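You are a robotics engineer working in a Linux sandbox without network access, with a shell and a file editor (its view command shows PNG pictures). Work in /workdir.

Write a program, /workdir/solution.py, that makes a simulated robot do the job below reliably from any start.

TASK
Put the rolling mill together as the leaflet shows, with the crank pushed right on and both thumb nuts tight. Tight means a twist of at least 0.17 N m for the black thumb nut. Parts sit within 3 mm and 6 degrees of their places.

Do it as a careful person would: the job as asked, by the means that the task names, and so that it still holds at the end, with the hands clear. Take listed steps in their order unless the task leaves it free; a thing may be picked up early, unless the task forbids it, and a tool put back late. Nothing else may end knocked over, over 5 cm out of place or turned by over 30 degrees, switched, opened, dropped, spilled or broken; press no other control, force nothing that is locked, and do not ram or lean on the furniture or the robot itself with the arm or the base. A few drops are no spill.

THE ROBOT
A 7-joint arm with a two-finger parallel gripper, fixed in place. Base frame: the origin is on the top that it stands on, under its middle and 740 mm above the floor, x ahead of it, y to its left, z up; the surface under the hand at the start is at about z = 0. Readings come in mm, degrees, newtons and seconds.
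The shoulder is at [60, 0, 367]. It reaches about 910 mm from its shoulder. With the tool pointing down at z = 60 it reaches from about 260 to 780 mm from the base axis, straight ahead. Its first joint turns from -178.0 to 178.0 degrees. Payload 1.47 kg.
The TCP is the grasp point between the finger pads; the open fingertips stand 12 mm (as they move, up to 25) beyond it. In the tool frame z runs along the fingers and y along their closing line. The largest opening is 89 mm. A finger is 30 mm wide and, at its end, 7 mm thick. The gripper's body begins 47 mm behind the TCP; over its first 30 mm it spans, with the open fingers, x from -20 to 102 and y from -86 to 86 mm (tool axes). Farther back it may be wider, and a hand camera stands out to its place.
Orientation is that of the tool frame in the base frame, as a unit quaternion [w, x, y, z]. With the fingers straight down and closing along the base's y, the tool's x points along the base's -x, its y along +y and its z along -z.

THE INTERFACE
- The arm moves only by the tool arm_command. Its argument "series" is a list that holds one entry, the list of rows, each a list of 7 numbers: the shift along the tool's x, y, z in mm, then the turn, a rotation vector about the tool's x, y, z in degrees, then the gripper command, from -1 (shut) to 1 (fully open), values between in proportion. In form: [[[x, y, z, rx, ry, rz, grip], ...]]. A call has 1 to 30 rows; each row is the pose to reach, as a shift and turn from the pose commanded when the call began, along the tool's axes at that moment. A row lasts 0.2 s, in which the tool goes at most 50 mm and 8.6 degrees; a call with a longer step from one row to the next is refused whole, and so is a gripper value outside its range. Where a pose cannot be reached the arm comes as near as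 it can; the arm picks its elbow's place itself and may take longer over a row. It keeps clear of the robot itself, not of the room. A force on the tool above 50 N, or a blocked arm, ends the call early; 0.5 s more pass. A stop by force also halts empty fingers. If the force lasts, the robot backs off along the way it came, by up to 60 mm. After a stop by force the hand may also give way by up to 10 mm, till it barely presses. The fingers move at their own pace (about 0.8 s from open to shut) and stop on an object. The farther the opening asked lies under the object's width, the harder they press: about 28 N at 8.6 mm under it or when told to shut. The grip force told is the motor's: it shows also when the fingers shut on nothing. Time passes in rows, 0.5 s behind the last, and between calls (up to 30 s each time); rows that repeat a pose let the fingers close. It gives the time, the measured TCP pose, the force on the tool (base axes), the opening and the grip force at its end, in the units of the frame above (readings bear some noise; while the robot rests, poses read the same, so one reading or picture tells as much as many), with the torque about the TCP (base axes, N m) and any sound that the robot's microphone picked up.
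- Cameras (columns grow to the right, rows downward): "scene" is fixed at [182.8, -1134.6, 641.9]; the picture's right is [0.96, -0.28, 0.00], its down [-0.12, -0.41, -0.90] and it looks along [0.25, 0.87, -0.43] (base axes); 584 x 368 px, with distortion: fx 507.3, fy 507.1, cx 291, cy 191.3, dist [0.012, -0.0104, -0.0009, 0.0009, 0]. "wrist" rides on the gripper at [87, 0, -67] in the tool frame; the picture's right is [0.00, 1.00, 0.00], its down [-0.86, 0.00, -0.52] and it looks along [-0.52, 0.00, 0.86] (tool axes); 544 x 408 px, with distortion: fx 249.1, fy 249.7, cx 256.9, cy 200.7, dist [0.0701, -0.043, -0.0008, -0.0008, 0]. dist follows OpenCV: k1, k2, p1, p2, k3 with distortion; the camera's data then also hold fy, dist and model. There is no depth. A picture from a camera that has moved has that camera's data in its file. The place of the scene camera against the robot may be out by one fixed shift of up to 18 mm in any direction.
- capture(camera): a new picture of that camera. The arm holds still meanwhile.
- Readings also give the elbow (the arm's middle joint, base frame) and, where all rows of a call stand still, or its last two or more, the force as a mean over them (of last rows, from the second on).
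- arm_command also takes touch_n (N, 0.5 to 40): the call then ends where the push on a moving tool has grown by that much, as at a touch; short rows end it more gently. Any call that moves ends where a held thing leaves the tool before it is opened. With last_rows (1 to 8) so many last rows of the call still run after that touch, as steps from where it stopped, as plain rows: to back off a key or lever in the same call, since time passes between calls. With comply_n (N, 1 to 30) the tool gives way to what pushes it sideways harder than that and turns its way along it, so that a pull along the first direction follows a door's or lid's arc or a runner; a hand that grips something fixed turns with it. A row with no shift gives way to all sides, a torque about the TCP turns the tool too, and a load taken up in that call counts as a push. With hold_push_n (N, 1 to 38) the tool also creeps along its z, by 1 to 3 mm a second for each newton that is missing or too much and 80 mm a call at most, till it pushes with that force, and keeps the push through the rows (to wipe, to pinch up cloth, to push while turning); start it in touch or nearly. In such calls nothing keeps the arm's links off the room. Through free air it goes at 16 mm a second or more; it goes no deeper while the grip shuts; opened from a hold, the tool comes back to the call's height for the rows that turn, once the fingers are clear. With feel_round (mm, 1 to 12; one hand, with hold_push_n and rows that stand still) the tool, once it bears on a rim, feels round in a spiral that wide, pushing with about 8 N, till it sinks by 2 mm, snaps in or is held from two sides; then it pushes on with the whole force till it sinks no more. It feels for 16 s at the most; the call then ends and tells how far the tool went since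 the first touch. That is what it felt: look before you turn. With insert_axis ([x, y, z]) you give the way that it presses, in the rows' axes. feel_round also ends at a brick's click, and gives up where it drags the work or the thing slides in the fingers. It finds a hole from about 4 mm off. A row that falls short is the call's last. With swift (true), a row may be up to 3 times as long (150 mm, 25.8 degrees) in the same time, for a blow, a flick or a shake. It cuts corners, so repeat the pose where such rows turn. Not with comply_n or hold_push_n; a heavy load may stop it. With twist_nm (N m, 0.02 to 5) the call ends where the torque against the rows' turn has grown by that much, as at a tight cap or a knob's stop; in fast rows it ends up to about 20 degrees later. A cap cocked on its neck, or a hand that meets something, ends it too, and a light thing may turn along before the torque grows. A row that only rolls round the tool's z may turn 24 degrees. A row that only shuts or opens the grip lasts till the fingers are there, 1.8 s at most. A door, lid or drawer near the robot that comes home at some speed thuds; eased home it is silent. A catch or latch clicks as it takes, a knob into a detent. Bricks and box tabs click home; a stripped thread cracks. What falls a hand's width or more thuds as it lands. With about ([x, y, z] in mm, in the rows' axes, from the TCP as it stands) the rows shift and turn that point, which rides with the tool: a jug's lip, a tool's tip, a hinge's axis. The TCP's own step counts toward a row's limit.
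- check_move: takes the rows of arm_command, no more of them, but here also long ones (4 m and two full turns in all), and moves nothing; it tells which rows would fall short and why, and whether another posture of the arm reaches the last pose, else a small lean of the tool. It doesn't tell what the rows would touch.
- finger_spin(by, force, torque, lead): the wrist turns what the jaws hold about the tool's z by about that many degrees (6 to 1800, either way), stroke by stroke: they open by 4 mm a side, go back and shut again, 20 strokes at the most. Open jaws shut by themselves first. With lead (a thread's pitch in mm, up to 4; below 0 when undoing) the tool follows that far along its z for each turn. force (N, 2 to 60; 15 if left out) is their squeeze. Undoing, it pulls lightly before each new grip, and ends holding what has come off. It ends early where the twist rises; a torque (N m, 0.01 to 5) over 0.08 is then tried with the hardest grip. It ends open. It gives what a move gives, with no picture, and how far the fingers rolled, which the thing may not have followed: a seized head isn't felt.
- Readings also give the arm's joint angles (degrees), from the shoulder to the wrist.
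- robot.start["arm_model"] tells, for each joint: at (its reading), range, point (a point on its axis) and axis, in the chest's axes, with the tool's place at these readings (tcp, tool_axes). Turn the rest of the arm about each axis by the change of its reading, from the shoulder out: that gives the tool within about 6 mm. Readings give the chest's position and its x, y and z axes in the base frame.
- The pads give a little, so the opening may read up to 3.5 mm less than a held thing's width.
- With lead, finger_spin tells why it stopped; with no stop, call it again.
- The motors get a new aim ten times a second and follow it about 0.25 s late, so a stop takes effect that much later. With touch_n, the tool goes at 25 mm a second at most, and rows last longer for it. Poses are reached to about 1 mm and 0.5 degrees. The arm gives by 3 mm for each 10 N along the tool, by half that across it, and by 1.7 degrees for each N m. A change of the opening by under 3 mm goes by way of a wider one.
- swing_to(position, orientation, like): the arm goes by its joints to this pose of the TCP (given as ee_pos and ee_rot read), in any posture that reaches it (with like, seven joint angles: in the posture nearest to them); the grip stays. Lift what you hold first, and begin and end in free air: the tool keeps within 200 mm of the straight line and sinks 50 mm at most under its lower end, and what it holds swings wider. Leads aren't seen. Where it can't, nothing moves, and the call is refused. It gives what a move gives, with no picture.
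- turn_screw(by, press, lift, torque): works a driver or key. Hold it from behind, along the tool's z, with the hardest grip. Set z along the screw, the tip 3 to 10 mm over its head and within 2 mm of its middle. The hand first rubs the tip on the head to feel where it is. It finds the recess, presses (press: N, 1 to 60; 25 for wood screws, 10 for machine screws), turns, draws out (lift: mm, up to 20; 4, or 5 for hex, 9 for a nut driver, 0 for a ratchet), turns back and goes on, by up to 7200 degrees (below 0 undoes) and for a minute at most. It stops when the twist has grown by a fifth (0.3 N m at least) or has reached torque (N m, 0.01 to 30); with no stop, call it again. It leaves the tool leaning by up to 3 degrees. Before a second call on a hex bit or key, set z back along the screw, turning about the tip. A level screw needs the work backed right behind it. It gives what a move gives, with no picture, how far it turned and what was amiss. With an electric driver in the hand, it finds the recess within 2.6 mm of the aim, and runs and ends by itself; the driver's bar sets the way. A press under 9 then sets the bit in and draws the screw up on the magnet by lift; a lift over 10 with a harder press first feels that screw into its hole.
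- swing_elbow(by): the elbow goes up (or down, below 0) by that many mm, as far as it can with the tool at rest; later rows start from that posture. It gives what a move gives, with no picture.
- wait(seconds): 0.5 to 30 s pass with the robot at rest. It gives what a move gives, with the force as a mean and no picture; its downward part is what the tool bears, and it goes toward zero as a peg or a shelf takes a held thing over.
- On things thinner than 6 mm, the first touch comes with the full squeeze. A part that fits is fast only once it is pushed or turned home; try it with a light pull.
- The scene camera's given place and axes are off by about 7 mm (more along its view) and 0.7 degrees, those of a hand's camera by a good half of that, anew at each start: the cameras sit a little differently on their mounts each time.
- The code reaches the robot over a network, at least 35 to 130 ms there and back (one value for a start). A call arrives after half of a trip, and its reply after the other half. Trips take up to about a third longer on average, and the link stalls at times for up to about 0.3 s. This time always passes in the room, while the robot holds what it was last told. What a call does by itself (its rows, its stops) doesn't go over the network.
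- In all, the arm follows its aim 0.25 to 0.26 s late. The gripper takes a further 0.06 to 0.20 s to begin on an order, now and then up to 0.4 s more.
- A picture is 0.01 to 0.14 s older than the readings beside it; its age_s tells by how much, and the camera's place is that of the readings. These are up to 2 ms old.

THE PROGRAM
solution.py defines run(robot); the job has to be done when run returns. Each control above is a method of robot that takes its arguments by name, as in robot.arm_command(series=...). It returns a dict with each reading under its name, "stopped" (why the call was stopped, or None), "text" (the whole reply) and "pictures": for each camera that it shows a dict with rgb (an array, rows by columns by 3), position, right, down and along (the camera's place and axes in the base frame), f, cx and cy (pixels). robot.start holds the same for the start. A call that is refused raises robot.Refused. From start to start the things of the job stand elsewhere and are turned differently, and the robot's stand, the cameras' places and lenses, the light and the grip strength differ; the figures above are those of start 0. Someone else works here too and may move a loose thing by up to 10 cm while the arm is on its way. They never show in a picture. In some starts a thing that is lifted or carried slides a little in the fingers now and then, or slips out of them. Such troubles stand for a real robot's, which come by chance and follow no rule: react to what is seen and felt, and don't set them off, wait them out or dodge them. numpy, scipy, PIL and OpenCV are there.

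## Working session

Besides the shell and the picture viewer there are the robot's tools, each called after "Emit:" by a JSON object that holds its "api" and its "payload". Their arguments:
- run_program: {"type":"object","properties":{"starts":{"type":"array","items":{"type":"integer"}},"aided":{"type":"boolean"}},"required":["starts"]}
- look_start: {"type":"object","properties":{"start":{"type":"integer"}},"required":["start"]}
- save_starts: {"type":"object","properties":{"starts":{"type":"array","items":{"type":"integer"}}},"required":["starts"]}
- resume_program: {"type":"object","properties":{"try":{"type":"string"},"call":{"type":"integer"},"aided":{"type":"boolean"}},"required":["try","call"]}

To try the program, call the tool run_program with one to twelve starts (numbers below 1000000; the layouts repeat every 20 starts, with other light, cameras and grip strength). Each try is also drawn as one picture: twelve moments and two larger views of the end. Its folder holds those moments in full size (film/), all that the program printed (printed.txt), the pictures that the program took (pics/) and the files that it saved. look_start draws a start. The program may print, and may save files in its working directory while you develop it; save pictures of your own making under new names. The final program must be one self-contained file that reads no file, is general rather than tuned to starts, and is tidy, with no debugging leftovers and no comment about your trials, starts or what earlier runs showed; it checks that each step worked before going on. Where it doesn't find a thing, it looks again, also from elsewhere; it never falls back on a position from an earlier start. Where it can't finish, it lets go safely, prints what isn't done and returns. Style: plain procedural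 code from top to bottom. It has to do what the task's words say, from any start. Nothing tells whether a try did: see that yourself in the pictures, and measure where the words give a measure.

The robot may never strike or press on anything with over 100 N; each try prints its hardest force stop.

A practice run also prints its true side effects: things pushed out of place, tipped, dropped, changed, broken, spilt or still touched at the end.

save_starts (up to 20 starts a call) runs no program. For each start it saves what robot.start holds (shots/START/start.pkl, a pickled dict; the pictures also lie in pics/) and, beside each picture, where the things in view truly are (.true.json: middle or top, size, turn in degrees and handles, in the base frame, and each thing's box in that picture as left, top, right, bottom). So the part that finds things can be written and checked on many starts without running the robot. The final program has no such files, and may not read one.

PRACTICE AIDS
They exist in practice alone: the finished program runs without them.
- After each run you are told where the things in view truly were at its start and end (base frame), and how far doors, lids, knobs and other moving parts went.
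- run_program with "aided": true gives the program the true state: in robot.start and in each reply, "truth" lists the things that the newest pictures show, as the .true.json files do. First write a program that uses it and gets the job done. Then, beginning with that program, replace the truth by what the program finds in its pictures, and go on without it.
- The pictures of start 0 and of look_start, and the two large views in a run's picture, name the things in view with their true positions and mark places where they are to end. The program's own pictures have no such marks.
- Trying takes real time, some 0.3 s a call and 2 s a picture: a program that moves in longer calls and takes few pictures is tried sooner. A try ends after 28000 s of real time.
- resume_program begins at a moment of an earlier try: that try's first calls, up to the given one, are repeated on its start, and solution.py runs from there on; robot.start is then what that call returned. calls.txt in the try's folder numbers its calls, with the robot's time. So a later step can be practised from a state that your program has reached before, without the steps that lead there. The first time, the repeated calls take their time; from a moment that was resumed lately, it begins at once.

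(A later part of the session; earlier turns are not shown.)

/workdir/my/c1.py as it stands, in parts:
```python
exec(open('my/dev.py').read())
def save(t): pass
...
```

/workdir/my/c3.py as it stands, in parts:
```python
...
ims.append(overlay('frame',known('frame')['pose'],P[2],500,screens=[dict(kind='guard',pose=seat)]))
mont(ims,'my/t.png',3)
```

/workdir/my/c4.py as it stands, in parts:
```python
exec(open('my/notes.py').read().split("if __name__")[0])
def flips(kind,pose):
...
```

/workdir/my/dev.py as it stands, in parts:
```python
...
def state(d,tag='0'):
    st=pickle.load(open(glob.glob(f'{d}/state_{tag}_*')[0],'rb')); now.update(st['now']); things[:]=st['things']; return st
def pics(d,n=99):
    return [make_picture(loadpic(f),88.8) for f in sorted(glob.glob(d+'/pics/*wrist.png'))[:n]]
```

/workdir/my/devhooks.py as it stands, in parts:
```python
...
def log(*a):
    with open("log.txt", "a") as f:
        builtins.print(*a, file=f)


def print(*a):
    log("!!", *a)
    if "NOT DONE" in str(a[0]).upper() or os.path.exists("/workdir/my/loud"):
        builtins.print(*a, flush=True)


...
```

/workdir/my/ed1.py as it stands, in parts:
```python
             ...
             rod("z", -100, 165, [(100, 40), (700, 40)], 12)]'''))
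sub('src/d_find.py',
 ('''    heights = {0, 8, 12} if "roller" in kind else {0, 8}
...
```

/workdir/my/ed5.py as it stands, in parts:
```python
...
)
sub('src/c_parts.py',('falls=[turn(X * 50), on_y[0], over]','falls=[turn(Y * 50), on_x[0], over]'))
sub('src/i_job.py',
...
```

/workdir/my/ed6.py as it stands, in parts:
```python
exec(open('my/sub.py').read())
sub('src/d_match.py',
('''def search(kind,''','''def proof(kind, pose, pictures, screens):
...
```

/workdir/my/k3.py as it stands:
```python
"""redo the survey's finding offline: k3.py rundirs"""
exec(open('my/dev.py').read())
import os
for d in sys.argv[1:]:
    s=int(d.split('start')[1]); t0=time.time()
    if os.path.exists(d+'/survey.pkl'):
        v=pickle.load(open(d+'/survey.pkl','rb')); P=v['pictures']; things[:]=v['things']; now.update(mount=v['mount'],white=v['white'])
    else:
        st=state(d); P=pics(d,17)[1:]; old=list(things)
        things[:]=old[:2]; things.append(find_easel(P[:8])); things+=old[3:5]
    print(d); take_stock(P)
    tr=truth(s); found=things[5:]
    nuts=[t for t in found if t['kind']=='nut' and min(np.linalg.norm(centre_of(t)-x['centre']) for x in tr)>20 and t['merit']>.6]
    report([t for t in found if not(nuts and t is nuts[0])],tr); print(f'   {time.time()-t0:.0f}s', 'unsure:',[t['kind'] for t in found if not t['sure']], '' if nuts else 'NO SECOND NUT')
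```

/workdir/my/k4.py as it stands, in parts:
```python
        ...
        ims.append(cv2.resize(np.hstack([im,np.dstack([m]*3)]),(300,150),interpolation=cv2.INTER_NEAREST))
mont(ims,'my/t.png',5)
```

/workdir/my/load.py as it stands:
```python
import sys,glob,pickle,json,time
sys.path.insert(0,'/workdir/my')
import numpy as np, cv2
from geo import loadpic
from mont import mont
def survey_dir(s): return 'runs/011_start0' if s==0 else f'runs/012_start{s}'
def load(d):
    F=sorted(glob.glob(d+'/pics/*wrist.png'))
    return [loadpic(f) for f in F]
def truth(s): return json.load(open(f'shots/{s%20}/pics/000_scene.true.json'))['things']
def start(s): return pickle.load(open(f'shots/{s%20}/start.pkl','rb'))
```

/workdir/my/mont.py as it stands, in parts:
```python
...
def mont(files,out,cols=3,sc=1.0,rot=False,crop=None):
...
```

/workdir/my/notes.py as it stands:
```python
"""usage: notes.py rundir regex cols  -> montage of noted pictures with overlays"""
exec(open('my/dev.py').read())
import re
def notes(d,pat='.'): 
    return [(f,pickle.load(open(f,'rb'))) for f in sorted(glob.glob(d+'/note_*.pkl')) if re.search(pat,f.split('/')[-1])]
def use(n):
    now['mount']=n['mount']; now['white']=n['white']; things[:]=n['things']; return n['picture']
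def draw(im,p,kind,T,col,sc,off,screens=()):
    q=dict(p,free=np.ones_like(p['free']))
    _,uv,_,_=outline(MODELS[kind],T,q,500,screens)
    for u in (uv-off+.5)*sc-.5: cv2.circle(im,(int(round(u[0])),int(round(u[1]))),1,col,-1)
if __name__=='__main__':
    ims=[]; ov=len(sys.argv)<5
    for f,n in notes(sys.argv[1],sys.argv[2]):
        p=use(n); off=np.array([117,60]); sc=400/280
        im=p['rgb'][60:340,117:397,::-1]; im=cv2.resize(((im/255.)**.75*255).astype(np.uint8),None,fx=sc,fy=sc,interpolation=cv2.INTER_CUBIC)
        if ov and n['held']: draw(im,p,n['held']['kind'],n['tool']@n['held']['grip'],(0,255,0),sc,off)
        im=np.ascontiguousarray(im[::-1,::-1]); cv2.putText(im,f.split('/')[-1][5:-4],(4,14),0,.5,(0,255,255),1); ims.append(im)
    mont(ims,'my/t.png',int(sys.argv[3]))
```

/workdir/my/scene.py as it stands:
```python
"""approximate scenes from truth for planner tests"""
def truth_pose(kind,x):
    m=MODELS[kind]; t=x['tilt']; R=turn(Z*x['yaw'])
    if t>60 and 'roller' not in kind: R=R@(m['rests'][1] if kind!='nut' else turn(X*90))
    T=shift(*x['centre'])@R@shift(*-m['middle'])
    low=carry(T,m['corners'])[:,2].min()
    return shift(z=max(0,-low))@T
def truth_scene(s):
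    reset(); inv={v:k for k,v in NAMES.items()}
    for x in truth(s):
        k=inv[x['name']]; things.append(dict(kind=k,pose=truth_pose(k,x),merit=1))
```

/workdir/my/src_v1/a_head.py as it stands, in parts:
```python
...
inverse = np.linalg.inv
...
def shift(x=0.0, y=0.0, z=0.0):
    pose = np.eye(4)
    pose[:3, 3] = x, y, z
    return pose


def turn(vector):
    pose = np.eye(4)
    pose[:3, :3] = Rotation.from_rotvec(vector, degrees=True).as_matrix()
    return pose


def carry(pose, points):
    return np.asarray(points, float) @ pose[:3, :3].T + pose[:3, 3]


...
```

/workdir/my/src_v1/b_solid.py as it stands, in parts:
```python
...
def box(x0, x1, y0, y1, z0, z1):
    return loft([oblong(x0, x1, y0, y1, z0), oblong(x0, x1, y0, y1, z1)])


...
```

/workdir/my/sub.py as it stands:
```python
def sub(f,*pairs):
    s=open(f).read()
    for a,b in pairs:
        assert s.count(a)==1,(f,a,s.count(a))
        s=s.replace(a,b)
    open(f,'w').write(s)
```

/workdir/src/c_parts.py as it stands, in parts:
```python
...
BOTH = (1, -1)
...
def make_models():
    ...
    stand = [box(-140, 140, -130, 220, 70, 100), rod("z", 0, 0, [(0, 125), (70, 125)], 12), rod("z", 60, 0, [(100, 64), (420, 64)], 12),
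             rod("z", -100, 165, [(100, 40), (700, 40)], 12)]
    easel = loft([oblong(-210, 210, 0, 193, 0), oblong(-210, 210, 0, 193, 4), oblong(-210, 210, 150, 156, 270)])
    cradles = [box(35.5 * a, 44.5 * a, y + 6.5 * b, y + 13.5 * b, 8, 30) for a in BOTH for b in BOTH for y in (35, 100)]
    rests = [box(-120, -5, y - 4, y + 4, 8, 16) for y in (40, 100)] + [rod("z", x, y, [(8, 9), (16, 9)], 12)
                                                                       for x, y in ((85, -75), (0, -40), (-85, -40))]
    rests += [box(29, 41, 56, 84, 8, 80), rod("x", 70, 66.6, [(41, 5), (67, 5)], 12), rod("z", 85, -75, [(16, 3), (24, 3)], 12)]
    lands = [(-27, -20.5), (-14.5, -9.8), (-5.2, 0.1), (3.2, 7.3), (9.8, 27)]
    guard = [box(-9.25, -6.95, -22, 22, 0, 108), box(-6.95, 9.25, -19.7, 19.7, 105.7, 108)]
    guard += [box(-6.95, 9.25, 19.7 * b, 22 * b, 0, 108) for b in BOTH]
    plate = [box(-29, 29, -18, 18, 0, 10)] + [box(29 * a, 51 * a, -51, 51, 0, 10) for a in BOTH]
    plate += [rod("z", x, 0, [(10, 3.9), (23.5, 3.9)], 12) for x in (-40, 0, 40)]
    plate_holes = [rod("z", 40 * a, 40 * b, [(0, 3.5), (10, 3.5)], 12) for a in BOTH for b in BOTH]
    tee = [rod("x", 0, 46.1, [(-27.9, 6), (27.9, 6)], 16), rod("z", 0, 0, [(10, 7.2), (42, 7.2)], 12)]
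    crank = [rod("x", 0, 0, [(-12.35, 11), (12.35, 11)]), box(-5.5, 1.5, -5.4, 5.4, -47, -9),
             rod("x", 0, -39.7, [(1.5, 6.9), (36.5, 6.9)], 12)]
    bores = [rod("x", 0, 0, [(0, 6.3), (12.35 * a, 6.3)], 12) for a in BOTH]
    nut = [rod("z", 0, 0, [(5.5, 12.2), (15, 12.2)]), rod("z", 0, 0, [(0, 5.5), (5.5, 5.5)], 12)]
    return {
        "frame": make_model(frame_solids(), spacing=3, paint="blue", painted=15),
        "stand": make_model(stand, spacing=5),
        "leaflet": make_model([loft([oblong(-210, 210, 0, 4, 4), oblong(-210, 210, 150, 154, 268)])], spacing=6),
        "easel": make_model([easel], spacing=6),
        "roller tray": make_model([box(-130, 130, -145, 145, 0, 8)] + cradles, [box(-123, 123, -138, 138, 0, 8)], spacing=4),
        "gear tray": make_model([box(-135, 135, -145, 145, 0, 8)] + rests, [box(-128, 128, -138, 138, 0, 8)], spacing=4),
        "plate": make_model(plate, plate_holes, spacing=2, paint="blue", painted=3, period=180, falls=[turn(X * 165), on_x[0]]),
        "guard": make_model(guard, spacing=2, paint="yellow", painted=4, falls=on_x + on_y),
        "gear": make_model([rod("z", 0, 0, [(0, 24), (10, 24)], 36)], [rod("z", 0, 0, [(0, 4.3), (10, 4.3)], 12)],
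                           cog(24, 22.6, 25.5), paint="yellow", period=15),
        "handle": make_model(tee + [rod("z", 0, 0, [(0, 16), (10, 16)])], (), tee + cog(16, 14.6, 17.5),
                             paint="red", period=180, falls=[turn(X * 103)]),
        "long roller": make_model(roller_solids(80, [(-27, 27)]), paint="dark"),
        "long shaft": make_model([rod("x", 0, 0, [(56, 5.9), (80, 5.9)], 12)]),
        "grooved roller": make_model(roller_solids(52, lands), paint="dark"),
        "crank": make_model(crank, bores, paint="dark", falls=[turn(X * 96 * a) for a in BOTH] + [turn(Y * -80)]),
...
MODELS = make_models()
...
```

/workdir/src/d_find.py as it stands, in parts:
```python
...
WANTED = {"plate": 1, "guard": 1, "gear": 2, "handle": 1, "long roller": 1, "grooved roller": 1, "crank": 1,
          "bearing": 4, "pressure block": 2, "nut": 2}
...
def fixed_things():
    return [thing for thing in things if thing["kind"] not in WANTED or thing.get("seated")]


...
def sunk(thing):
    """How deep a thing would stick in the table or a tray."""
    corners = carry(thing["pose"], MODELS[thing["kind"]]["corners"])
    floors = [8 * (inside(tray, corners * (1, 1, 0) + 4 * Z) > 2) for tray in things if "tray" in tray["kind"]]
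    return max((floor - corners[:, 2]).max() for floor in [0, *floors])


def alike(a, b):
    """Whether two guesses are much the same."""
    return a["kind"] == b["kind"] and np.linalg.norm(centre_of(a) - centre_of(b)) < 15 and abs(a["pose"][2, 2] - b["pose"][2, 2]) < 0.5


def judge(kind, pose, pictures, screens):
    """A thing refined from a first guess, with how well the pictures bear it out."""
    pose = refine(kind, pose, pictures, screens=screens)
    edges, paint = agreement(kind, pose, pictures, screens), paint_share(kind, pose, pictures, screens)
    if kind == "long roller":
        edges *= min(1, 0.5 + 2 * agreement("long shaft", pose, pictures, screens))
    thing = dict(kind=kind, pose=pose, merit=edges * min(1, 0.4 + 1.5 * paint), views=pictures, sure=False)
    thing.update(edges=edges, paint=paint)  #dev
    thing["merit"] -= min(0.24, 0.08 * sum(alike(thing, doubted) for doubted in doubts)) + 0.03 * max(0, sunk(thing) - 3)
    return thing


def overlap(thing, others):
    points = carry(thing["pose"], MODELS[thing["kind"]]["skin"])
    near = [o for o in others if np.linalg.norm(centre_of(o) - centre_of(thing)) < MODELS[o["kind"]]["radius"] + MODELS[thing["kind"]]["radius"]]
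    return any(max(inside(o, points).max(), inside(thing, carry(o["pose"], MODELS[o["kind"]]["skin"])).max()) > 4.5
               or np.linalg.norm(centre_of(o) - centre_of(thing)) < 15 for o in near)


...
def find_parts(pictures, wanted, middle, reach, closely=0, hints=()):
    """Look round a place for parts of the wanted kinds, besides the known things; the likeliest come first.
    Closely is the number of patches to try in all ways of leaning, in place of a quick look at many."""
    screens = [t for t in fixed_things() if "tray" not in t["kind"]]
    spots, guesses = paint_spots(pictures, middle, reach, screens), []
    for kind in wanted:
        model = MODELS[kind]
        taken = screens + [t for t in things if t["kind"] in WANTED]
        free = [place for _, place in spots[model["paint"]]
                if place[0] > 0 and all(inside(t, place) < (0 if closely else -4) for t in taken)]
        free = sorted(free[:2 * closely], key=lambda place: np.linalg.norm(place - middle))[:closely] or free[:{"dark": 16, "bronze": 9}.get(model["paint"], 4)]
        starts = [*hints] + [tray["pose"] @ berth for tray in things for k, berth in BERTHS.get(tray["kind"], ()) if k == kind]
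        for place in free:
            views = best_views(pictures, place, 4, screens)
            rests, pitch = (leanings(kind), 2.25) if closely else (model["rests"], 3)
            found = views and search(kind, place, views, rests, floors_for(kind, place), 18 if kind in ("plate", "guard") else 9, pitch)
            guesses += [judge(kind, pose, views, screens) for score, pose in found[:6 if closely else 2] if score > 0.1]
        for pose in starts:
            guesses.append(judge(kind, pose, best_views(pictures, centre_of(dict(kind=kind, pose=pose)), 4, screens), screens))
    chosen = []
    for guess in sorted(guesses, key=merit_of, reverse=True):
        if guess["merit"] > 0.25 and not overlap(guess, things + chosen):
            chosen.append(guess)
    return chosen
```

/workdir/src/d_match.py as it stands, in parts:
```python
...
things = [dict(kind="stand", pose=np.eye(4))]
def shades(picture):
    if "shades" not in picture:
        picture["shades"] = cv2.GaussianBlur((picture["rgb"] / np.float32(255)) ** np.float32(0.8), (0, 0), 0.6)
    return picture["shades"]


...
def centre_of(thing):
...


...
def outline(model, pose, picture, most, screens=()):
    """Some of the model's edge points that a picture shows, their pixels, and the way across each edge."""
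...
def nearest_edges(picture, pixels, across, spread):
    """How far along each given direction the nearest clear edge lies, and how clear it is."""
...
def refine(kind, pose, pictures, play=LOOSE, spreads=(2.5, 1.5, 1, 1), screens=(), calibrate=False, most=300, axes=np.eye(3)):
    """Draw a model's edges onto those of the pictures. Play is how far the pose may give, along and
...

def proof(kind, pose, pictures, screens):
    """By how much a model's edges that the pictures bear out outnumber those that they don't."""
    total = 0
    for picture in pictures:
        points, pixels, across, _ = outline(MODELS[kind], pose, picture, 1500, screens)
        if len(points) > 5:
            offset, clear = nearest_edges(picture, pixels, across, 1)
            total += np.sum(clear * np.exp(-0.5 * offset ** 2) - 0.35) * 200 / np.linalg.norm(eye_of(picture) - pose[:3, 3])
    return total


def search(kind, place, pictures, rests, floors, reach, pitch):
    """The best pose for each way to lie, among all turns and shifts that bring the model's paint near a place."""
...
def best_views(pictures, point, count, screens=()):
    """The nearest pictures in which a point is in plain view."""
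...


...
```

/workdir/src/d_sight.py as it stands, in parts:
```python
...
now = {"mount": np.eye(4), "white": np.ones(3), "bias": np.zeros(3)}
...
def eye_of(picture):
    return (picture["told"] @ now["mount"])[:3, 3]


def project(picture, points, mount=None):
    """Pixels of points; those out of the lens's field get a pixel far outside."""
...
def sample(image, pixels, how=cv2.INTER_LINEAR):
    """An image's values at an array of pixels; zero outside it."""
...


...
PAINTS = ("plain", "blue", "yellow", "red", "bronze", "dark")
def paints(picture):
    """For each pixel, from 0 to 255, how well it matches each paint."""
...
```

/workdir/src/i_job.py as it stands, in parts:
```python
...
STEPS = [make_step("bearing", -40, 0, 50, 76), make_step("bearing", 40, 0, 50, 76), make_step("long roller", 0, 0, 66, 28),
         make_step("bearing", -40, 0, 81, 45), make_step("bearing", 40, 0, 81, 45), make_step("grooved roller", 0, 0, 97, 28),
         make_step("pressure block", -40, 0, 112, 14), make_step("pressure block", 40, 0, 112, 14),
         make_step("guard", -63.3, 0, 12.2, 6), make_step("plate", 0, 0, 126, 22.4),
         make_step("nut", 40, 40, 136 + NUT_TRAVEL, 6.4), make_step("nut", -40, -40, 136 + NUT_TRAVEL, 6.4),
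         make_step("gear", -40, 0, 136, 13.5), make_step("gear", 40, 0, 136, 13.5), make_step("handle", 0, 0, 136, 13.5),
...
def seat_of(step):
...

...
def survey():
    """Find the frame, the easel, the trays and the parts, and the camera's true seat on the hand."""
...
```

```bash
cd /workdir; export OMP_NUM_THREADS=1 OPENBLAS_NUM_THREADS=1; cat > my/ed7.py <<'EOF'
exec(open('my/sub.py').read())
sub('src/d_match.py',
('''def proof(kind, pose, pictures, screens):
    """By how much a model's edges that the pictures bear out outnumber those that they don't."""''',
'''def proof(kind, pose, pictures, screens, bar=0.35):
    """How much of the pictures a model explains: each edge point counts by how far its match lies above a bar."""'''),
('''offset ** 2) - 0.35) * 200''','''offset ** 2) - bar) * 200'''))
sub('src/c_parts.py',
('''    guard = [box(-9.25, -6.95, -22, 22, 0, 108), box(-6.95, 9.25, -19.7, 19.7, 105.7, 108)]
    guard += [box(-6.95, 9.25, 19.7 * b, 22 * b, 0, 108) for b in BOTH]
''','''    guard = [box(-9.25, -6.95, -22, 22, 0, 108), box(-6.95, 9.25, -19.7, 19.7, 105.7, 107.85)]
    guard += [box(-6.95, 9.25, 19.7 * b, 22 * b, 0, 108) for b in BOTH]
'''),
('''painted=4, falls=on_x + on_y)''','''painted=4, falls=on_x + on_y + [over])'''))
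sub('src/d_find.py',
('''def judge(kind, pose, pictures, screens):''','''def mistrust(thing):
    return min(0.24, 0.08 * sum(alike(thing, doubted) for doubted in doubts)) + 0.03 * max(0, sunk(thing) - 3)


def judge(kind, pose, pictures, screens):'''),
('''    thing["merit"] -= min(0.24, 0.08 * sum(alike(thing, doubted) for doubted in doubts)) + 0.03 * max(0, sunk(thing) - 3)
    return thing
''','''    thing["merit"] -= mistrust(thing)
    return thing


FLIPS = [turn(180 * axis) for axis in (X, Y, Z)]
NUDGES = [turn(6 * a * axis) @ shift(*3 * a * np.roll(axis, 1)) for axis in (X, Y, Z) for a in BOTH]


def settle(guess, rivals, screens):
    """Of a guess, its rivals, its look-alikes and the poses near them, the one that explains most of the pictures."""
    kind, views, pose = guess["kind"], guess["views"], guess["pose"]
    middle = shift(*MODELS[kind]["middle"])
    for changes in (NUDGES, FLIPS, NUDGES):
        poses = [refine(kind, pose @ middle @ change @ inverse(middle), views, spreads=(4, 2.5, 1.5, 1), screens=screens) for change in changes]
        pose = max([pose, *rivals, *poses], key=lambda pose: proof(kind, pose, views, screens, 0.35 + mistrust(dict(kind=kind, pose=pose))))
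        rivals = []
    return judge(kind, pose, views, screens)
'''),
('''            found = views and search(''','''            found = views and search('''),
('''            guesses += [judge(kind, pose, views, screens) for score''','''            guesses += [judge(kind, pose, pictures if closely else views, screens) for score'''),
('''            guesses.append(judge(kind, pose, best_views(pictures, centre_of(dict(kind=kind, pose=pose)), 4, screens), screens))
''','''            views = pictures if closely else best_views(pictures, centre_of(dict(kind=kind, pose=pose)), 4, screens)
            guesses.append(judge(kind, pose, views, screens))
'''),
('''        if guess["merit"] > 0.25 and not overlap(guess, things + chosen):
            chosen.append(guess)
    return chosen
''','''        if guess["merit"] > 0.25 and not overlap(guess, things + chosen):
            rivals = [other["pose"] for other in guesses
                      if other["kind"] == guess["kind"] and other["merit"] > guess["merit"] - 0.2 and overlap(other, [guess])]
            often = sum(other["kind"] == guess["kind"] for other in chosen) > WANTED[guess["kind"]]
            settled = guess if often else settle(guess, rivals, screens)
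            chosen.append(guess if overlap(settled, things + chosen) else settled)
    return sorted(chosen, key=merit_of, reverse=True)
'''))
EOF
python my/ed7.py; sed -i 's/^    report(\[t for t in found/    g=known("guard"); x=[x for x in tr if "guard" in x["name"]][0]; print("   guard up",g["pose"][2,:3].round(2),"yaw",round(yaw_of(g["pose"])),"zdir",round(np.degrees(np.arctan2(g["pose"][1,2],g["pose"][0,2]))),"truth",x["yaw"],x["tilt"],"tilts",[(t["kind"][:4],round(angle_between(t["pose"][:3,2],Z))) for t in found if t["pose"][2,2]<.99 and "roller" not in t["kind"]])\n    report([t for t in found/' my/k3.py; python my/k3.py runs/023_start{0,3,4} runs/022_start{1,2} > /tmp/a.txt 2>&1 & python my/k3.py runs/023_start{5,10,13} runs/022_start{7,8} > /tmp/b.txt 2>&1; wait; cat /tmp/a.txt /tmp/b.txt | tr -d "'" | cut -c1-250
```

```text
runs/023_start0
   guard up [-1.    0.04  0.01] yaw 129 zdir 48 truth -15.0 90 tilts [(guar, 90), (plat, 11), (pres, 179), (pres, 177)]
   nut 0.75/0.3 bear 0.74/0.6 bear 0.72/0.2 bear 0.68/0.9 gear 0.67/0.3 gear 0.66/0.6 cran 0.65/0.8 long 0.65/0.8 groo 0.61/0.4 bear 0.60/1.0 guar 0.83/0.4 plat 0.81/0.8 pres 0.73/0.9 pres 0.72/0.9
   MISSED red adjusting handle [763.0, 405.0, 12.0] 102
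   33s unsure: [guard, plate, pressure block, pressure block] 
runs/023_start3
   guard up [-0. -0. -1.] yaw -120 zdir 59 truth -121.0 0 tilts [(cran, 79), (pres, 178), (pres, 159), (guar, 180)]
   nut 0.82/0.5 plat 0.78/0.6 bear 0.78/1.4 bear 0.77/1.5 bear 0.74/1.4 bear 0.70/1.4 hand 0.68/0.6 long 0.68/0.9 gear 0.68/0.3 groo 0.62/0.7 gear 0.60/0.1 cran 0.77/0.8 pres 0.76/1.2 pres 0.73/0.7 guar 0.67/1.2
   29s unsure: [crank, pressure block, pressure block, guard] 
runs/023_start4
   guard up [ 0.01  0.   -1.  ] yaw 154 zdir 136 truth 155.0 0 tilts [(pres, 179), (pres, 178), (guar, 180), (hand, 103)]
   nut 0.87/1.3 bear 0.80/1.3 plat 0.79/1.1 bear 0.79/0.7 bear 0.77/1.2 gear 0.73/0.8 gear 0.71/0.7 groo 0.69/0.9 bear 0.69/1.5 long 0.68/2.3 pres 0.84/1.2 pres 0.78/1.3 guar 0.70/1.1 hand 0.70/0.5
   MISSED rolling mill crank [646.0, 357.0, 37.0] 0
   26s unsure: [pressure block, pressure block, guard, handle] 
runs/022_start1
   guard up [-0.   -0.01  1.  ] yaw -42 zdir 32 truth -42.0 0 tilts [(pres, 178), (pres, 177), (bear, 173)]
   ok   bearing [ 332. -276.   24.] m=0.44 e=0.44 p=0.85 c=0.00 tilt 173 | bronze bearing block d=6.1 tilt 27
   nut 0.82/2.3 plat 0.78/2.1 bear 0.74/2.4 bear 0.73/1.6 bear 0.71/2.0 guar 0.70/1.9 long 0.67/1.2 cran 0.67/2.8 gear 0.66/1.6 groo 0.64/1.3 gear 0.54/1.4 pres 0.74/1.9 pres 0.71/1.8 hand 0.58/2.1
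   28s unsure: [pressure block, pressure block, bearing] 
runs/022_start2
   guard up [ 0.01 -0.   -1.  ] yaw 129 zdir 131 truth 129.0 0 tilts [(pres, 178), (guar, 180)]
   nut 0.87/0.6 pres 0.80/1.4 bear 0.77/1.0 plat 0.76/1.2 cran 0.76/1.0 bear 0.76/1.4 bear 0.75/1.4 bear 0.75/1.1 gear 0.70/1.5 long 0.68/1.7 groo 0.67/1.7 hand 0.60/0.6 gear 0.52/1.6 pres 0.80/1.0 guar 0.70/0.9
   28s unsure: [pressure block, guard] 
runs/023_start5
   guard up [-0.97  0.23  0.  ] yaw -161 zdir 110 truth -160.0 90 tilts [(guar, 90), (bear, 19), (pres, 165), (bear, 15), (pres, 179)]
   nut 0.87/0.9 plat 0.84/0.7 bear 0.74/1.1 bear 0.73/1.3 gear 0.70/0.6 cran 0.67/0.4 gear 0.67/0.9 long 0.66/1.2 groo 0.61/1.8 hand 0.53/0.6 guar 0.88/1.8 bear 0.75/0.9 pres 0.71/0.8 bear 0.70/0.7 pres 0.58/0.9
   34s unsure: [guard, bearing, pressure block, bearing, pressure block] 
runs/023_start10
   guard up [-0.01 -0.   -1.  ] yaw -56 zdir 120 truth -56.0 0 tilts [(pres, 177), (pres, 178), (nut, 92), (guar, 179), (bear, 93)]
   ok   nut [678.  63.  12.] m=0.66 e=0.66 p=0.84 c=0.00 tilt 92 | black thumb nut d=6.1 tilt 90
   ok   bearing [ 445. -177.   15.] m=0.48 e=0.48 p=0.96 c=0.00 tilt 93 | bronze bearing block d=4.4 tilt 23
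   plat 0.78/1.0 bear 0.66/0.2 gear 0.61/0.7 gear 0.58/1.1 long 0.57/1.4 hand 0.57/0.8 bear 0.57/0.7 bear 0.56/0.7 cran 0.56/1.2 groo 0.54/0.5 pres 0.67/0.8 pres 0.67/1.1 guar 0.59/0.8
   30s unsure: [pressure block, pressure block, nut, guard, bearing] 
runs/023_start13
   guard up [ 0.  0. -1.] yaw -68 zdir -93 truth -68.0 0 tilts [(pres, 179), (pres, 178), (guar, 180), (bear, 91)]
   nut 0.82/0.9 bear 0.76/0.9 bear 0.74/1.1 bear 0.70/0.7 cran 0.66/1.0 long 0.60/0.9 hand 0.58/0.6 gear 0.56/0.5 groo 0.54/0.9 plat 0.71/0.9 pres 0.69/0.8 pres 0.62/0.5 guar 0.60/0.3 gear 0.49/0.3 bear 0.46/0.5
   27s unsure: [plate, pressure block, pressure block, guard, gear, bearing] 
runs/022_start7
   guard up [ 0.01  0.   -1.  ] yaw 179 zdir 176 truth 179.0 0 tilts [(pres, 178), (pres, 177), (guar, 179)]
   ok   crank [857. 227.  32.] m=0.68 e=0.75 p=0.97 c=0.00 tilt 1 | rolling mill crank d=7.4 tilt 0
   nut 0.85/2.0 plat 0.81/0.8 bear 0.77/0.9 long 0.69/0.9 gear 0.68/0.9 bear 0.68/0.7 gear 0.66/0.7 bear 0.65/1.4 groo 0.64/0.8 pres 0.79/0.9 bear 0.77/1.6 pres 0.74/1.5 guar 0.72/1.1 hand 0.50/1.2
   32s unsure: [pressure block, pressure block, guard, crank, handle] 
runs/022_start8
   guard up [ 0.  0. -1.] yaw -139 zdir -176 truth -139.0 0 tilts [(pres, 179), (pres, 167), (guar, 180)]
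   nut 0.87/0.9 plat 0.86/1.5 bear 0.84/1.1 bear 0.79/1.2 bear 0.74/1.6 bear 0.73/1.7 gear 0.71/1.2 gear 0.71/0.9 long 0.70/0.8 hand 0.63/1.0 cran 0.63/1.8 groo 0.63/0.7 pres 0.77/1.1 pres 0.76/1.2 guar 0.71/0.8
   28s unsure: [pressure block, pressure block, guard] 
```

```bash
cd /workdir; export OMP_NUM_THREADS=1 OPENBLAS_NUM_THREADS=1; grep -h "^found" runs/023_start{0,4}/log.txt | cut -c150-; cat > my/c5.py <<'EOF'
exec(open('my/dev.py').read())
d='runs/023_start4'; v=pickle.load(open(d+'/survey.pkl','rb')); P=v['pictures']; things[:]=v['things']; now.update(mount=v['mount'],white=v['white'])
x=[x for x in truth(4) if 'guard' in x['name']][0]; T=shift(*x['centre'][:2])@turn(Z*x['yaw'])
V=best_views(P,np.array(x['centre']),4); T=refine('guard',T,V); m=shift(*MODELS['guard']['middle']); U=refine('guard',T@m@turn(180*X)@inverse(m),V)
def ov(T,p):
    pts,uv,ac,_=outline(MODELS['guard'],T,p,1500); o,c=nearest_edges(p,uv,ac,1); w=c*np.exp(-.5*o**2)
    a=np.maximum(uv.min(0)-5,0).astype(int); b=(uv.max(0)+5).astype(int); im=p['rgb'][a[1]:b[1],a[0]:b[0],::-1]; sc=290/max(im.shape)
    im=cv2.resize(im,None,fx=sc,fy=sc,interpolation=cv2.INTER_CUBIC)
    for q,k in zip((uv-a+.5)*sc-.5,w): cv2.circle(im,(int(round(q[0])),int(round(q[1]))),1,(0,int(160*k),int(255*(1-k))),-1)
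    cv2.putText(im,f"{proof('guard',T,[p],[]):.0f}",(2,12),0,.45,(255,0,0),1); return im
mont([ov(A,p) for A in(T,U) for p in V],'my/t.png',4)
EOF
python my/c5.py
```

```text
0.62 bear 0.60 guar 0.83? plat 0.59?
0.70 bear 0.69 long 0.67 hand 0.57? cran 0.35?
```

View /workdir/my/t.png

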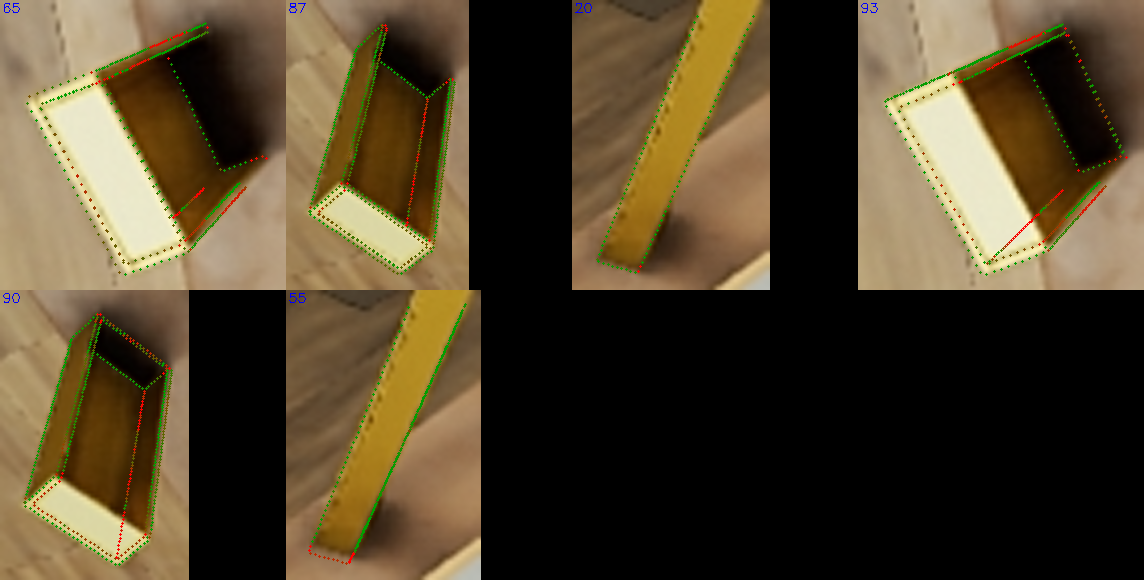

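```bash
cd /workdir; export OMP_NUM_THREADS=1 OPENBLAS_NUM_THREADS=1; cat > my/c6.py <<'EOF'
exec(open('my/notes.py').read().split("if __name__")[0])
import os
def strength(picture,pixels,across):
    a,b=[sample(shades(picture),pixels+k*across) for k in(-.8,.8)]; return np.linalg.norm(a-b,axis=1)/1.6
def pr(kind,pose,pictures,screens,mode,bar=.35):
    total=0
    for picture in pictures:
        points,pixels,across,_=outline(MODELS[kind],pose,picture,1500,screens)
        if len(points)>5:
            offset,clear=nearest_edges(picture,pixels,across,1); w=clear*np.exp(-.5*offset**2)
            pos=pixels+(offset*(w>.3))[:,None]*across
            if mode>=2: w=w*(0.6+np.minimum(strength(picture,pos,across)/.2,1))
            cell=max(2,2*picture['focus'][0]/np.linalg.norm(eye_of(picture)-centre_of(dict(kind=kind,pose=pose))))
            if mode>=1:
                o=np.argsort(-w); _,i=np.unique(np.round(pos[o]/cell),axis=0,return_index=True); total+=(w[o][i]-bar*(1.3 if mode>=2 else 1)).sum()*cell
            else: total+=(w-bar).sum()*200/np.linalg.norm(eye_of(picture)-pose[:3,3])
    return total
def test(name,T,V,scr):
    m=shift(*MODELS['guard']['middle']); F=[T]+[refine('guard',T@m@f@inverse(m),V,screens=scr) for f in FLIPS]
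    s=np.array([[pr('guard',A,V,scr,k) for A in F] for k in range(3)])
    print(name,T[2,:3].round(),'  '.join(str((r[1:]/r[0]).round(2)) for r in s),flush=True)
for d in sorted(glob.glob('runs/02[23]_start*')):
    s=int(d.split('start')[1])
    if os.path.exists(d+'/survey.pkl'):
        v=pickle.load(open(d+'/survey.pkl','rb')); P=v['pictures']; things[:]=v['things']; now.update(mount=v['mount'],white=v['white'])
    else: state(d); P=pics(d,17)[1:]; del things[5:]
    x=[x for x in truth(s) if 'guard' in x['name']][0]; scr=things[:3]
    if x['tilt']<10:
        T=shift(*x['centre'][:2],x['centre'][2]-54)@turn(Z*x['yaw']); V=best_views(P,np.array(x['centre']),4,scr); test(d[5:]+' survey',refine('guard',T,V,screens=scr),V,scr)
N=notes('runs/023_start10','0193'); V=[use(n) for f,n in N]; scr=[t for t in fixed_things() if 'tray' not in t['kind']]; test('seated',refine('guard',seat_of(STEPS[8]),V,screens=scr),V,scr)
for d in ('runs/023_start3','runs/023_start0','runs/023_start10','runs/023_start5'):
  N=notes(d,'examine'); L=[l for l in open(d+'/log.txt') if l.startswith('  examine')]
  for k,((f,a),(g,b)) in enumerate(zip(N[::2],N[1::2])):
    if 'guard' not in L[k] or k%2: continue
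    V=[use(a),use(b)]; place=np.array(eval(L[k].split('guard')[1].split(']')[0].replace('.',',')+']'),float); found=find_parts(V,['guard'],place,120,closely=3)
    if found: test(f[9:28],found[0]['pose'],V,[t for t in fixed_things() if 'tray' not in t['kind']])
EOF
python my/c6.py
```

```text
022_start1 survey [-0.  0.  1.] [1.09 0.74 0.67]  [0.84 0.56 0.75]  [0.77 0.52 0.75]
022_start2 survey [0. 0. 1.] [1.04 0.99 0.79]  [0.81 0.65 0.73]  [0.77 0.63 0.72]
022_start7 survey [ 0. -0.  1.] [0.96 0.76 0.6 ]  [0.83 0.59 0.6 ]  [0.77 0.56 0.62]
022_start8 survey [ 0. -0.  1.] [1.12 0.64 0.54]  [0.91 0.56 0.63]  [0.89 0.55 0.64]
023_start10 survey [-0.  0.  1.] [1.04 0.9  0.84]  [0.77 0.61 0.81]  [0.74 0.61 0.84]
023_start13 survey [ 0. -0.  1.] [1.03 0.94 0.79]  [0.8  0.58 0.7 ]  [0.75 0.51 0.72]
023_start3 survey [-0. -0.  1.] [1.11 0.68 0.53]  [0.84 0.52 0.58]  [0.8  0.45 0.55]
023_start4 survey [ 0. -0.  1.] [1.37 0.81 0.74]  [0.95 0.7  0.82]  [0.89 0.69 0.83]
seated [ 0. -0.  1.] [1.24 1.28 0.73]  [0.8  0.64 0.62]  [0.77 0.72 0.69]
start3/note_0230_ex [ 1.  0. -0.] [0.86 0.61 0.63]  [0.89 0.61 0.61]  [0.9  0.62 0.62]
start3/note_0252_ex [ 1. -0.  0.] [0.77 0.41 0.45]  [0.84 0.52 0.48]  [0.82 0.5  0.47]
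start3/note_0278_ex [ 1. -0.  0.] [0.76 0.42 0.42]  [0.84 0.5  0.44]  [0.85 0.43 0.38]
start3/note_0319_ex [ 1. -0.  0.] [0.77 0.55 0.55]  [0.81 0.6  0.57]  [0.81 0.54 0.51]
start0/note_0152_ex [-1.  0.  0.] [0.88 0.4  0.36]  [1.03 0.42 0.41]  [1.02 0.48 0.46]
start0/note_0191_ex [ 1. -0.  0.] [0.91 0.44 0.5 ]  [1.02 0.53 0.54]  [1.01 0.56 0.57]
start10/note_0193_e [ 0.  0. -1.] [0.8  0.59 1.03]  [1.24 0.77 0.81]  [1.28 0.88 0.94]
start10/note_0221_e [ 1.  0. -0.] [1.05 0.61 0.69]  [1.26 0.68 0.6 ]  [1.29 0.71 0.64]
start10/note_0255_e [1. 0. 0.] [0.97 0.52 0.51]  [0.84 0.47 0.52]  [0.81 0.45 0.49]
start10/note_0276_e [ 1.  0. -0.] [0.95 0.51 0.5 ]  [0.82 0.45 0.5 ]  [0.79 0.43 0.47]
start5/note_0207_ex [-1. -0.  0.] [0.94 0.42 0.47]  [1.02 0.43 0.52]  [1.   0.42 0.5 ]
start5/note_0239_ex [-1.  0. -0.] [0.95 0.51 0.54]  [1.01 0.48 0.44]  [0.99 0.49 0.42]
start5/note_0260_ex [-1.  0. -0.] [0.87 0.37 0.5 ]  [1.   0.36 0.54]  [0.98 0.26 0.45]
start5/note_0281_ex [-1. -0. -0.] [0.88 0.42 0.54]  [1.02 0.47 0.54]  [1.01 0.38 0.42]
```

```bash
cd /workdir; export OMP_NUM_THREADS=1 OPENBLAS_NUM_THREADS=1; python - <<'EOF'
s=open('my/c6.py').read()
s=s.replace("def test(name","""def region(kind,pose,pictures):
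    total=0
    for p in pictures:
        mask=np.zeros(p['free'].shape,np.uint8)
        for solid in MODELS[kind]['solids']: cv2.fillConvexPoly(mask,cv2.convexHull(np.round(project(p,carry(pose,solid['corners']))*16).astype(np.int32)),1,shift=4)
        total+=(paints(p)[...,PAINTS.index(MODELS[kind]['paint'])][(mask&p['free'])>0]/255-.4).sum()
    return total
ims=[]
def test(name""")
s=s.replace("""    print(name,T[2,:3].round(),'  '.join(str((r[1:]/r[0]).round(2)) for r in s),flush=True)""","""    r=np.array([region('guard',A,V) for A in F]); print(name,T[2,:3].round(),round(s[1,0]),(s[1,1:]-s[1,0]).round(),round(r[0]),(r[1:]-r[0]).round(),flush=True)
    if T[2,0]<-.9:
        for p in V:
            uv=project(p,carry(T,MODELS['guard']['corners'])); a=np.maximum(uv.min(0)-5,0).astype(int); b=(uv.max(0)+5).astype(int); im=p['rgb'][a[1]:b[1],a[0]:b[0],::-1]; sc=230/max(im.shape)
            im=cv2.resize(im,None,fx=sc,fy=sc,interpolation=cv2.INTER_CUBIC); q=(project(p,carry(T,[(0,0,108)]))[0]-a)*sc; cv2.circle(im,tuple(q.astype(int).tolist()),3,(0,0,255),-1); ims.append(im)""")
s+="mont(ims,'my/t.png',5)\n"
open('my/c6.py','w').write(s)
EOF
python my/c6.py
```

```text
022_start1 survey [-0.  0.  1.] 537 [ -87. -234. -137.] 873 [-299. -106. -285.]
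022_start2 survey [0. 0. 1.] 686 [-131. -240. -188.] 5506 [-635. -330. -374.]
022_start7 survey [ 0. -0.  1.] 612 [-105. -252. -244.] 4294 [-695.   40. -458.]
022_start8 survey [ 0. -0.  1.] 990 [ -86. -431. -369.] 5333 [-500. -593. -248.]
023_start10 survey [-0.  0.  1.] 375 [ -86. -144.  -72.] -647 [ 422. -324. -107.]
023_start13 survey [ 0. -0.  1.] 543 [-110. -227. -162.] 1476 [ 576.  -64. -319.]
023_start3 survey [-0. -0.  1.] 850 [-139. -410. -356.] 2479 [  74.  342. -409.]
023_start4 survey [ 0. -0.  1.] 389 [ -20. -118.  -69.] -39 [-194.  119. -176.]
seated [ 0. -0.  1.] 380 [ -76. -135. -145.] 4624 [-786.  -10. -277.]
start3/note_0230_ex [ 1.  0. -0.] 711 [ -76. -277. -277.] 3280 [-63.  -7.  -2.]
start3/note_0252_ex [ 1. -0.  0.] 734 [-120. -356. -379.] 4398 [-181.    2. -105.]
start3/note_0278_ex [ 1. -0.  0.] 700 [-110. -352. -389.] 3915 [-195.  -11.  -35.]
start3/note_0319_ex [ 1. -0.  0.] 847 [-165. -338. -363.] 2402 [-265. -121.  -99.]
start0/note_0152_ex [-1.  0.  0.] 378 [  13. -219. -221.] 5350 [ -72. -174.  -85.]
start0/note_0191_ex [ 1. -0.  0.] 680 [  16. -318. -314.] 2706 [254.  70. 222.]
start10/note_0193_e [ 0.  0. -1.] 303 [ 73. -70. -57.] 3840 [787. 507. 774.]
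start10/note_0221_e [ 1.  0. -0.] 746 [ 192. -239. -295.] 7240 [ 360.   53. -161.]
start10/note_0255_e [1. 0. 0.] 740 [-121. -396. -357.] 4476 [-237. -317. -207.]
start10/note_0276_e [ 1.  0. -0.] 759 [-134. -420. -377.] 4477 [-246. -330. -211.]
start5/note_0207_ex [-1. -0.  0.] 412 [   9. -234. -197.] 4232 [-100. -282.  -86.]
start5/note_0239_ex [-1.  0. -0.] 425 [   2. -219. -237.] 1919 [ -57. -198.  -12.]
start5/note_0260_ex [-1.  0. -0.] 501 [  -0. -320. -230.] 4599 [-118. -387. -119.]
start5/note_0281_ex [-1. -0. -0.] 520 [   9. -273. -240.] 4613 [-149. -461. -158.]
```

View /workdir/my/t.png

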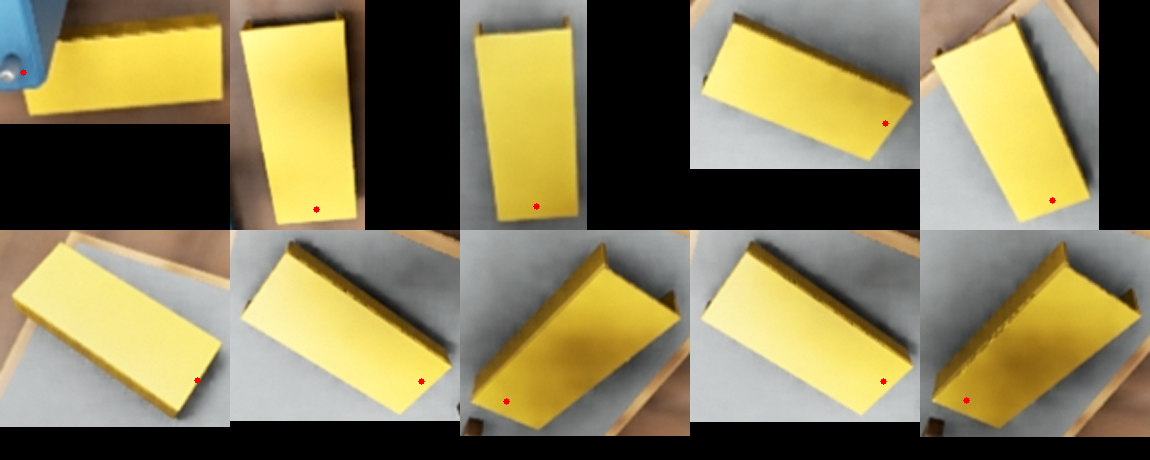

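```bash
cd /workdir; export OMP_NUM_THREADS=1 OPENBLAS_NUM_THREADS=1; python - <<'EOF'
s=open('my/c6.py').read()
s=s.replace("(paints(p)[...,PAINTS.index(MODELS[kind]['paint'])][(mask&p['free'])>0]/255-.4)","(paints(p)[(mask&p['free'])>0][:,[2,4]].sum(1).clip(0,255)/255-.5)")
s=s.replace("or k%2: continue",": continue").replace("if T[2,0]<-.9:","if T[2,0]<-.9 and 'start5' not in name or '0221' in name or '0191' in name:")
s=s.replace("if found: test(","if found and (found[0]['pose'][2,0]<.9 or k%2==0): test(")
open('my/c6.py','w').write(s)
EOF
python my/c6.py
```

```text
022_start1 survey [-0.  0.  1.] 537 [ -87. -234. -137.] 274 [-331.  -44. -330.]
022_start2 survey [0. 0. 1.] 686 [-131. -240. -188.] 4682 [-416. -182. -266.]
022_start7 survey [ 0. -0.  1.] 612 [-105. -252. -244.] 3718 [-552.  116. -383.]
022_start8 survey [ 0. -0.  1.] 990 [ -86. -431. -369.] 6992 [-370. -444. -232.]
023_start10 survey [-0.  0.  1.] 375 [ -86. -144.  -72.] -909 [ 539. -298. -124.]
023_start13 survey [ 0. -0.  1.] 543 [-110. -227. -162.] 960 [ 749.  -49. -369.]
023_start3 survey [-0. -0.  1.] 850 [-139. -410. -356.] 1840 [ 244.  524. -340.]
023_start4 survey [ 0. -0.  1.] 389 [ -20. -118.  -69.] 620 [-113.  275.  -94.]
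seated [ 0. -0.  1.] 380 [ -76. -135. -145.] 3797 [-649.   -6. -204.]
start3/note_0230_ex [ 1.  0. -0.] 711 [ -76. -277. -277.] 2840 [-81. -13.  -7.]
start3/note_0252_ex [ 1. -0.  0.] 735 [-111. -357. -382.] 3649 [-254.    3.  -83.]
start3/note_0278_ex [ 1. -0.  0.] 700 [-113. -348. -390.] 3160 [-136.  -14.  -38.]
start3/note_0319_ex [ 1. -0.  0.] 853 [-170. -345. -367.] 2099 [-223. -158. -133.]
start0/note_0152_ex [-1.  0.  0.] 378 [  13. -209. -221.] 4354 [ -63. -122.  -73.]
start0/note_0191_ex [1. 0. 0.] 840 [-172. -478. -454.] 2057 [-268. -236. -197.]
start10/note_0193_e [ 0.  0. -1.] 303 [ 73. -70. -57.] 3150 [650. 444. 641.]
start10/note_0221_e [ 1.  0. -0.] 744 [ 196. -239. -310.] 5935 [ 441.   61. -115.]
start10/note_0255_e [1. 0. 0.] 737 [-114. -391. -355.] 3647 [-291. -335. -257.]
start10/note_0276_e [ 1.  0. -0.] 764 [-143. -427. -384.] 3654 [-310. -356. -266.]
start5/note_0190_ex [-1.  0. -0.] 440 [  -4. -164. -162.] 4228 [ -29. -354.  -48.]
start5/note_0207_ex [-1. -0.  0.] 412 [  10. -233. -197.] 3403 [-124. -254. -108.]
start5/note_0211_ex [-1.  0. -0.] 478 [  17. -269. -236.] 4624 [-243. -540. -245.]
start5/note_0239_ex [-1.  0. -0.] 426 [   2. -217. -241.] 936 [ -74. -190.   -8.]
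start5/note_0256_ex [-1. -0. -0.] 415 [  11. -189. -184.] 1860 [-144. -278. -151.]
start5/note_0260_ex [-1.  0. -0.] 501 [  -3. -321. -230.] 3394 [-148. -358. -148.]
start5/note_0277_ex [-1. -0. -0.] 404 [  14. -193. -184.] 1790 [-155. -337. -176.]
start5/note_0281_ex [-1. -0. -0.] 520 [   5. -259. -240.] 3416 [-191. -443. -203.]
```

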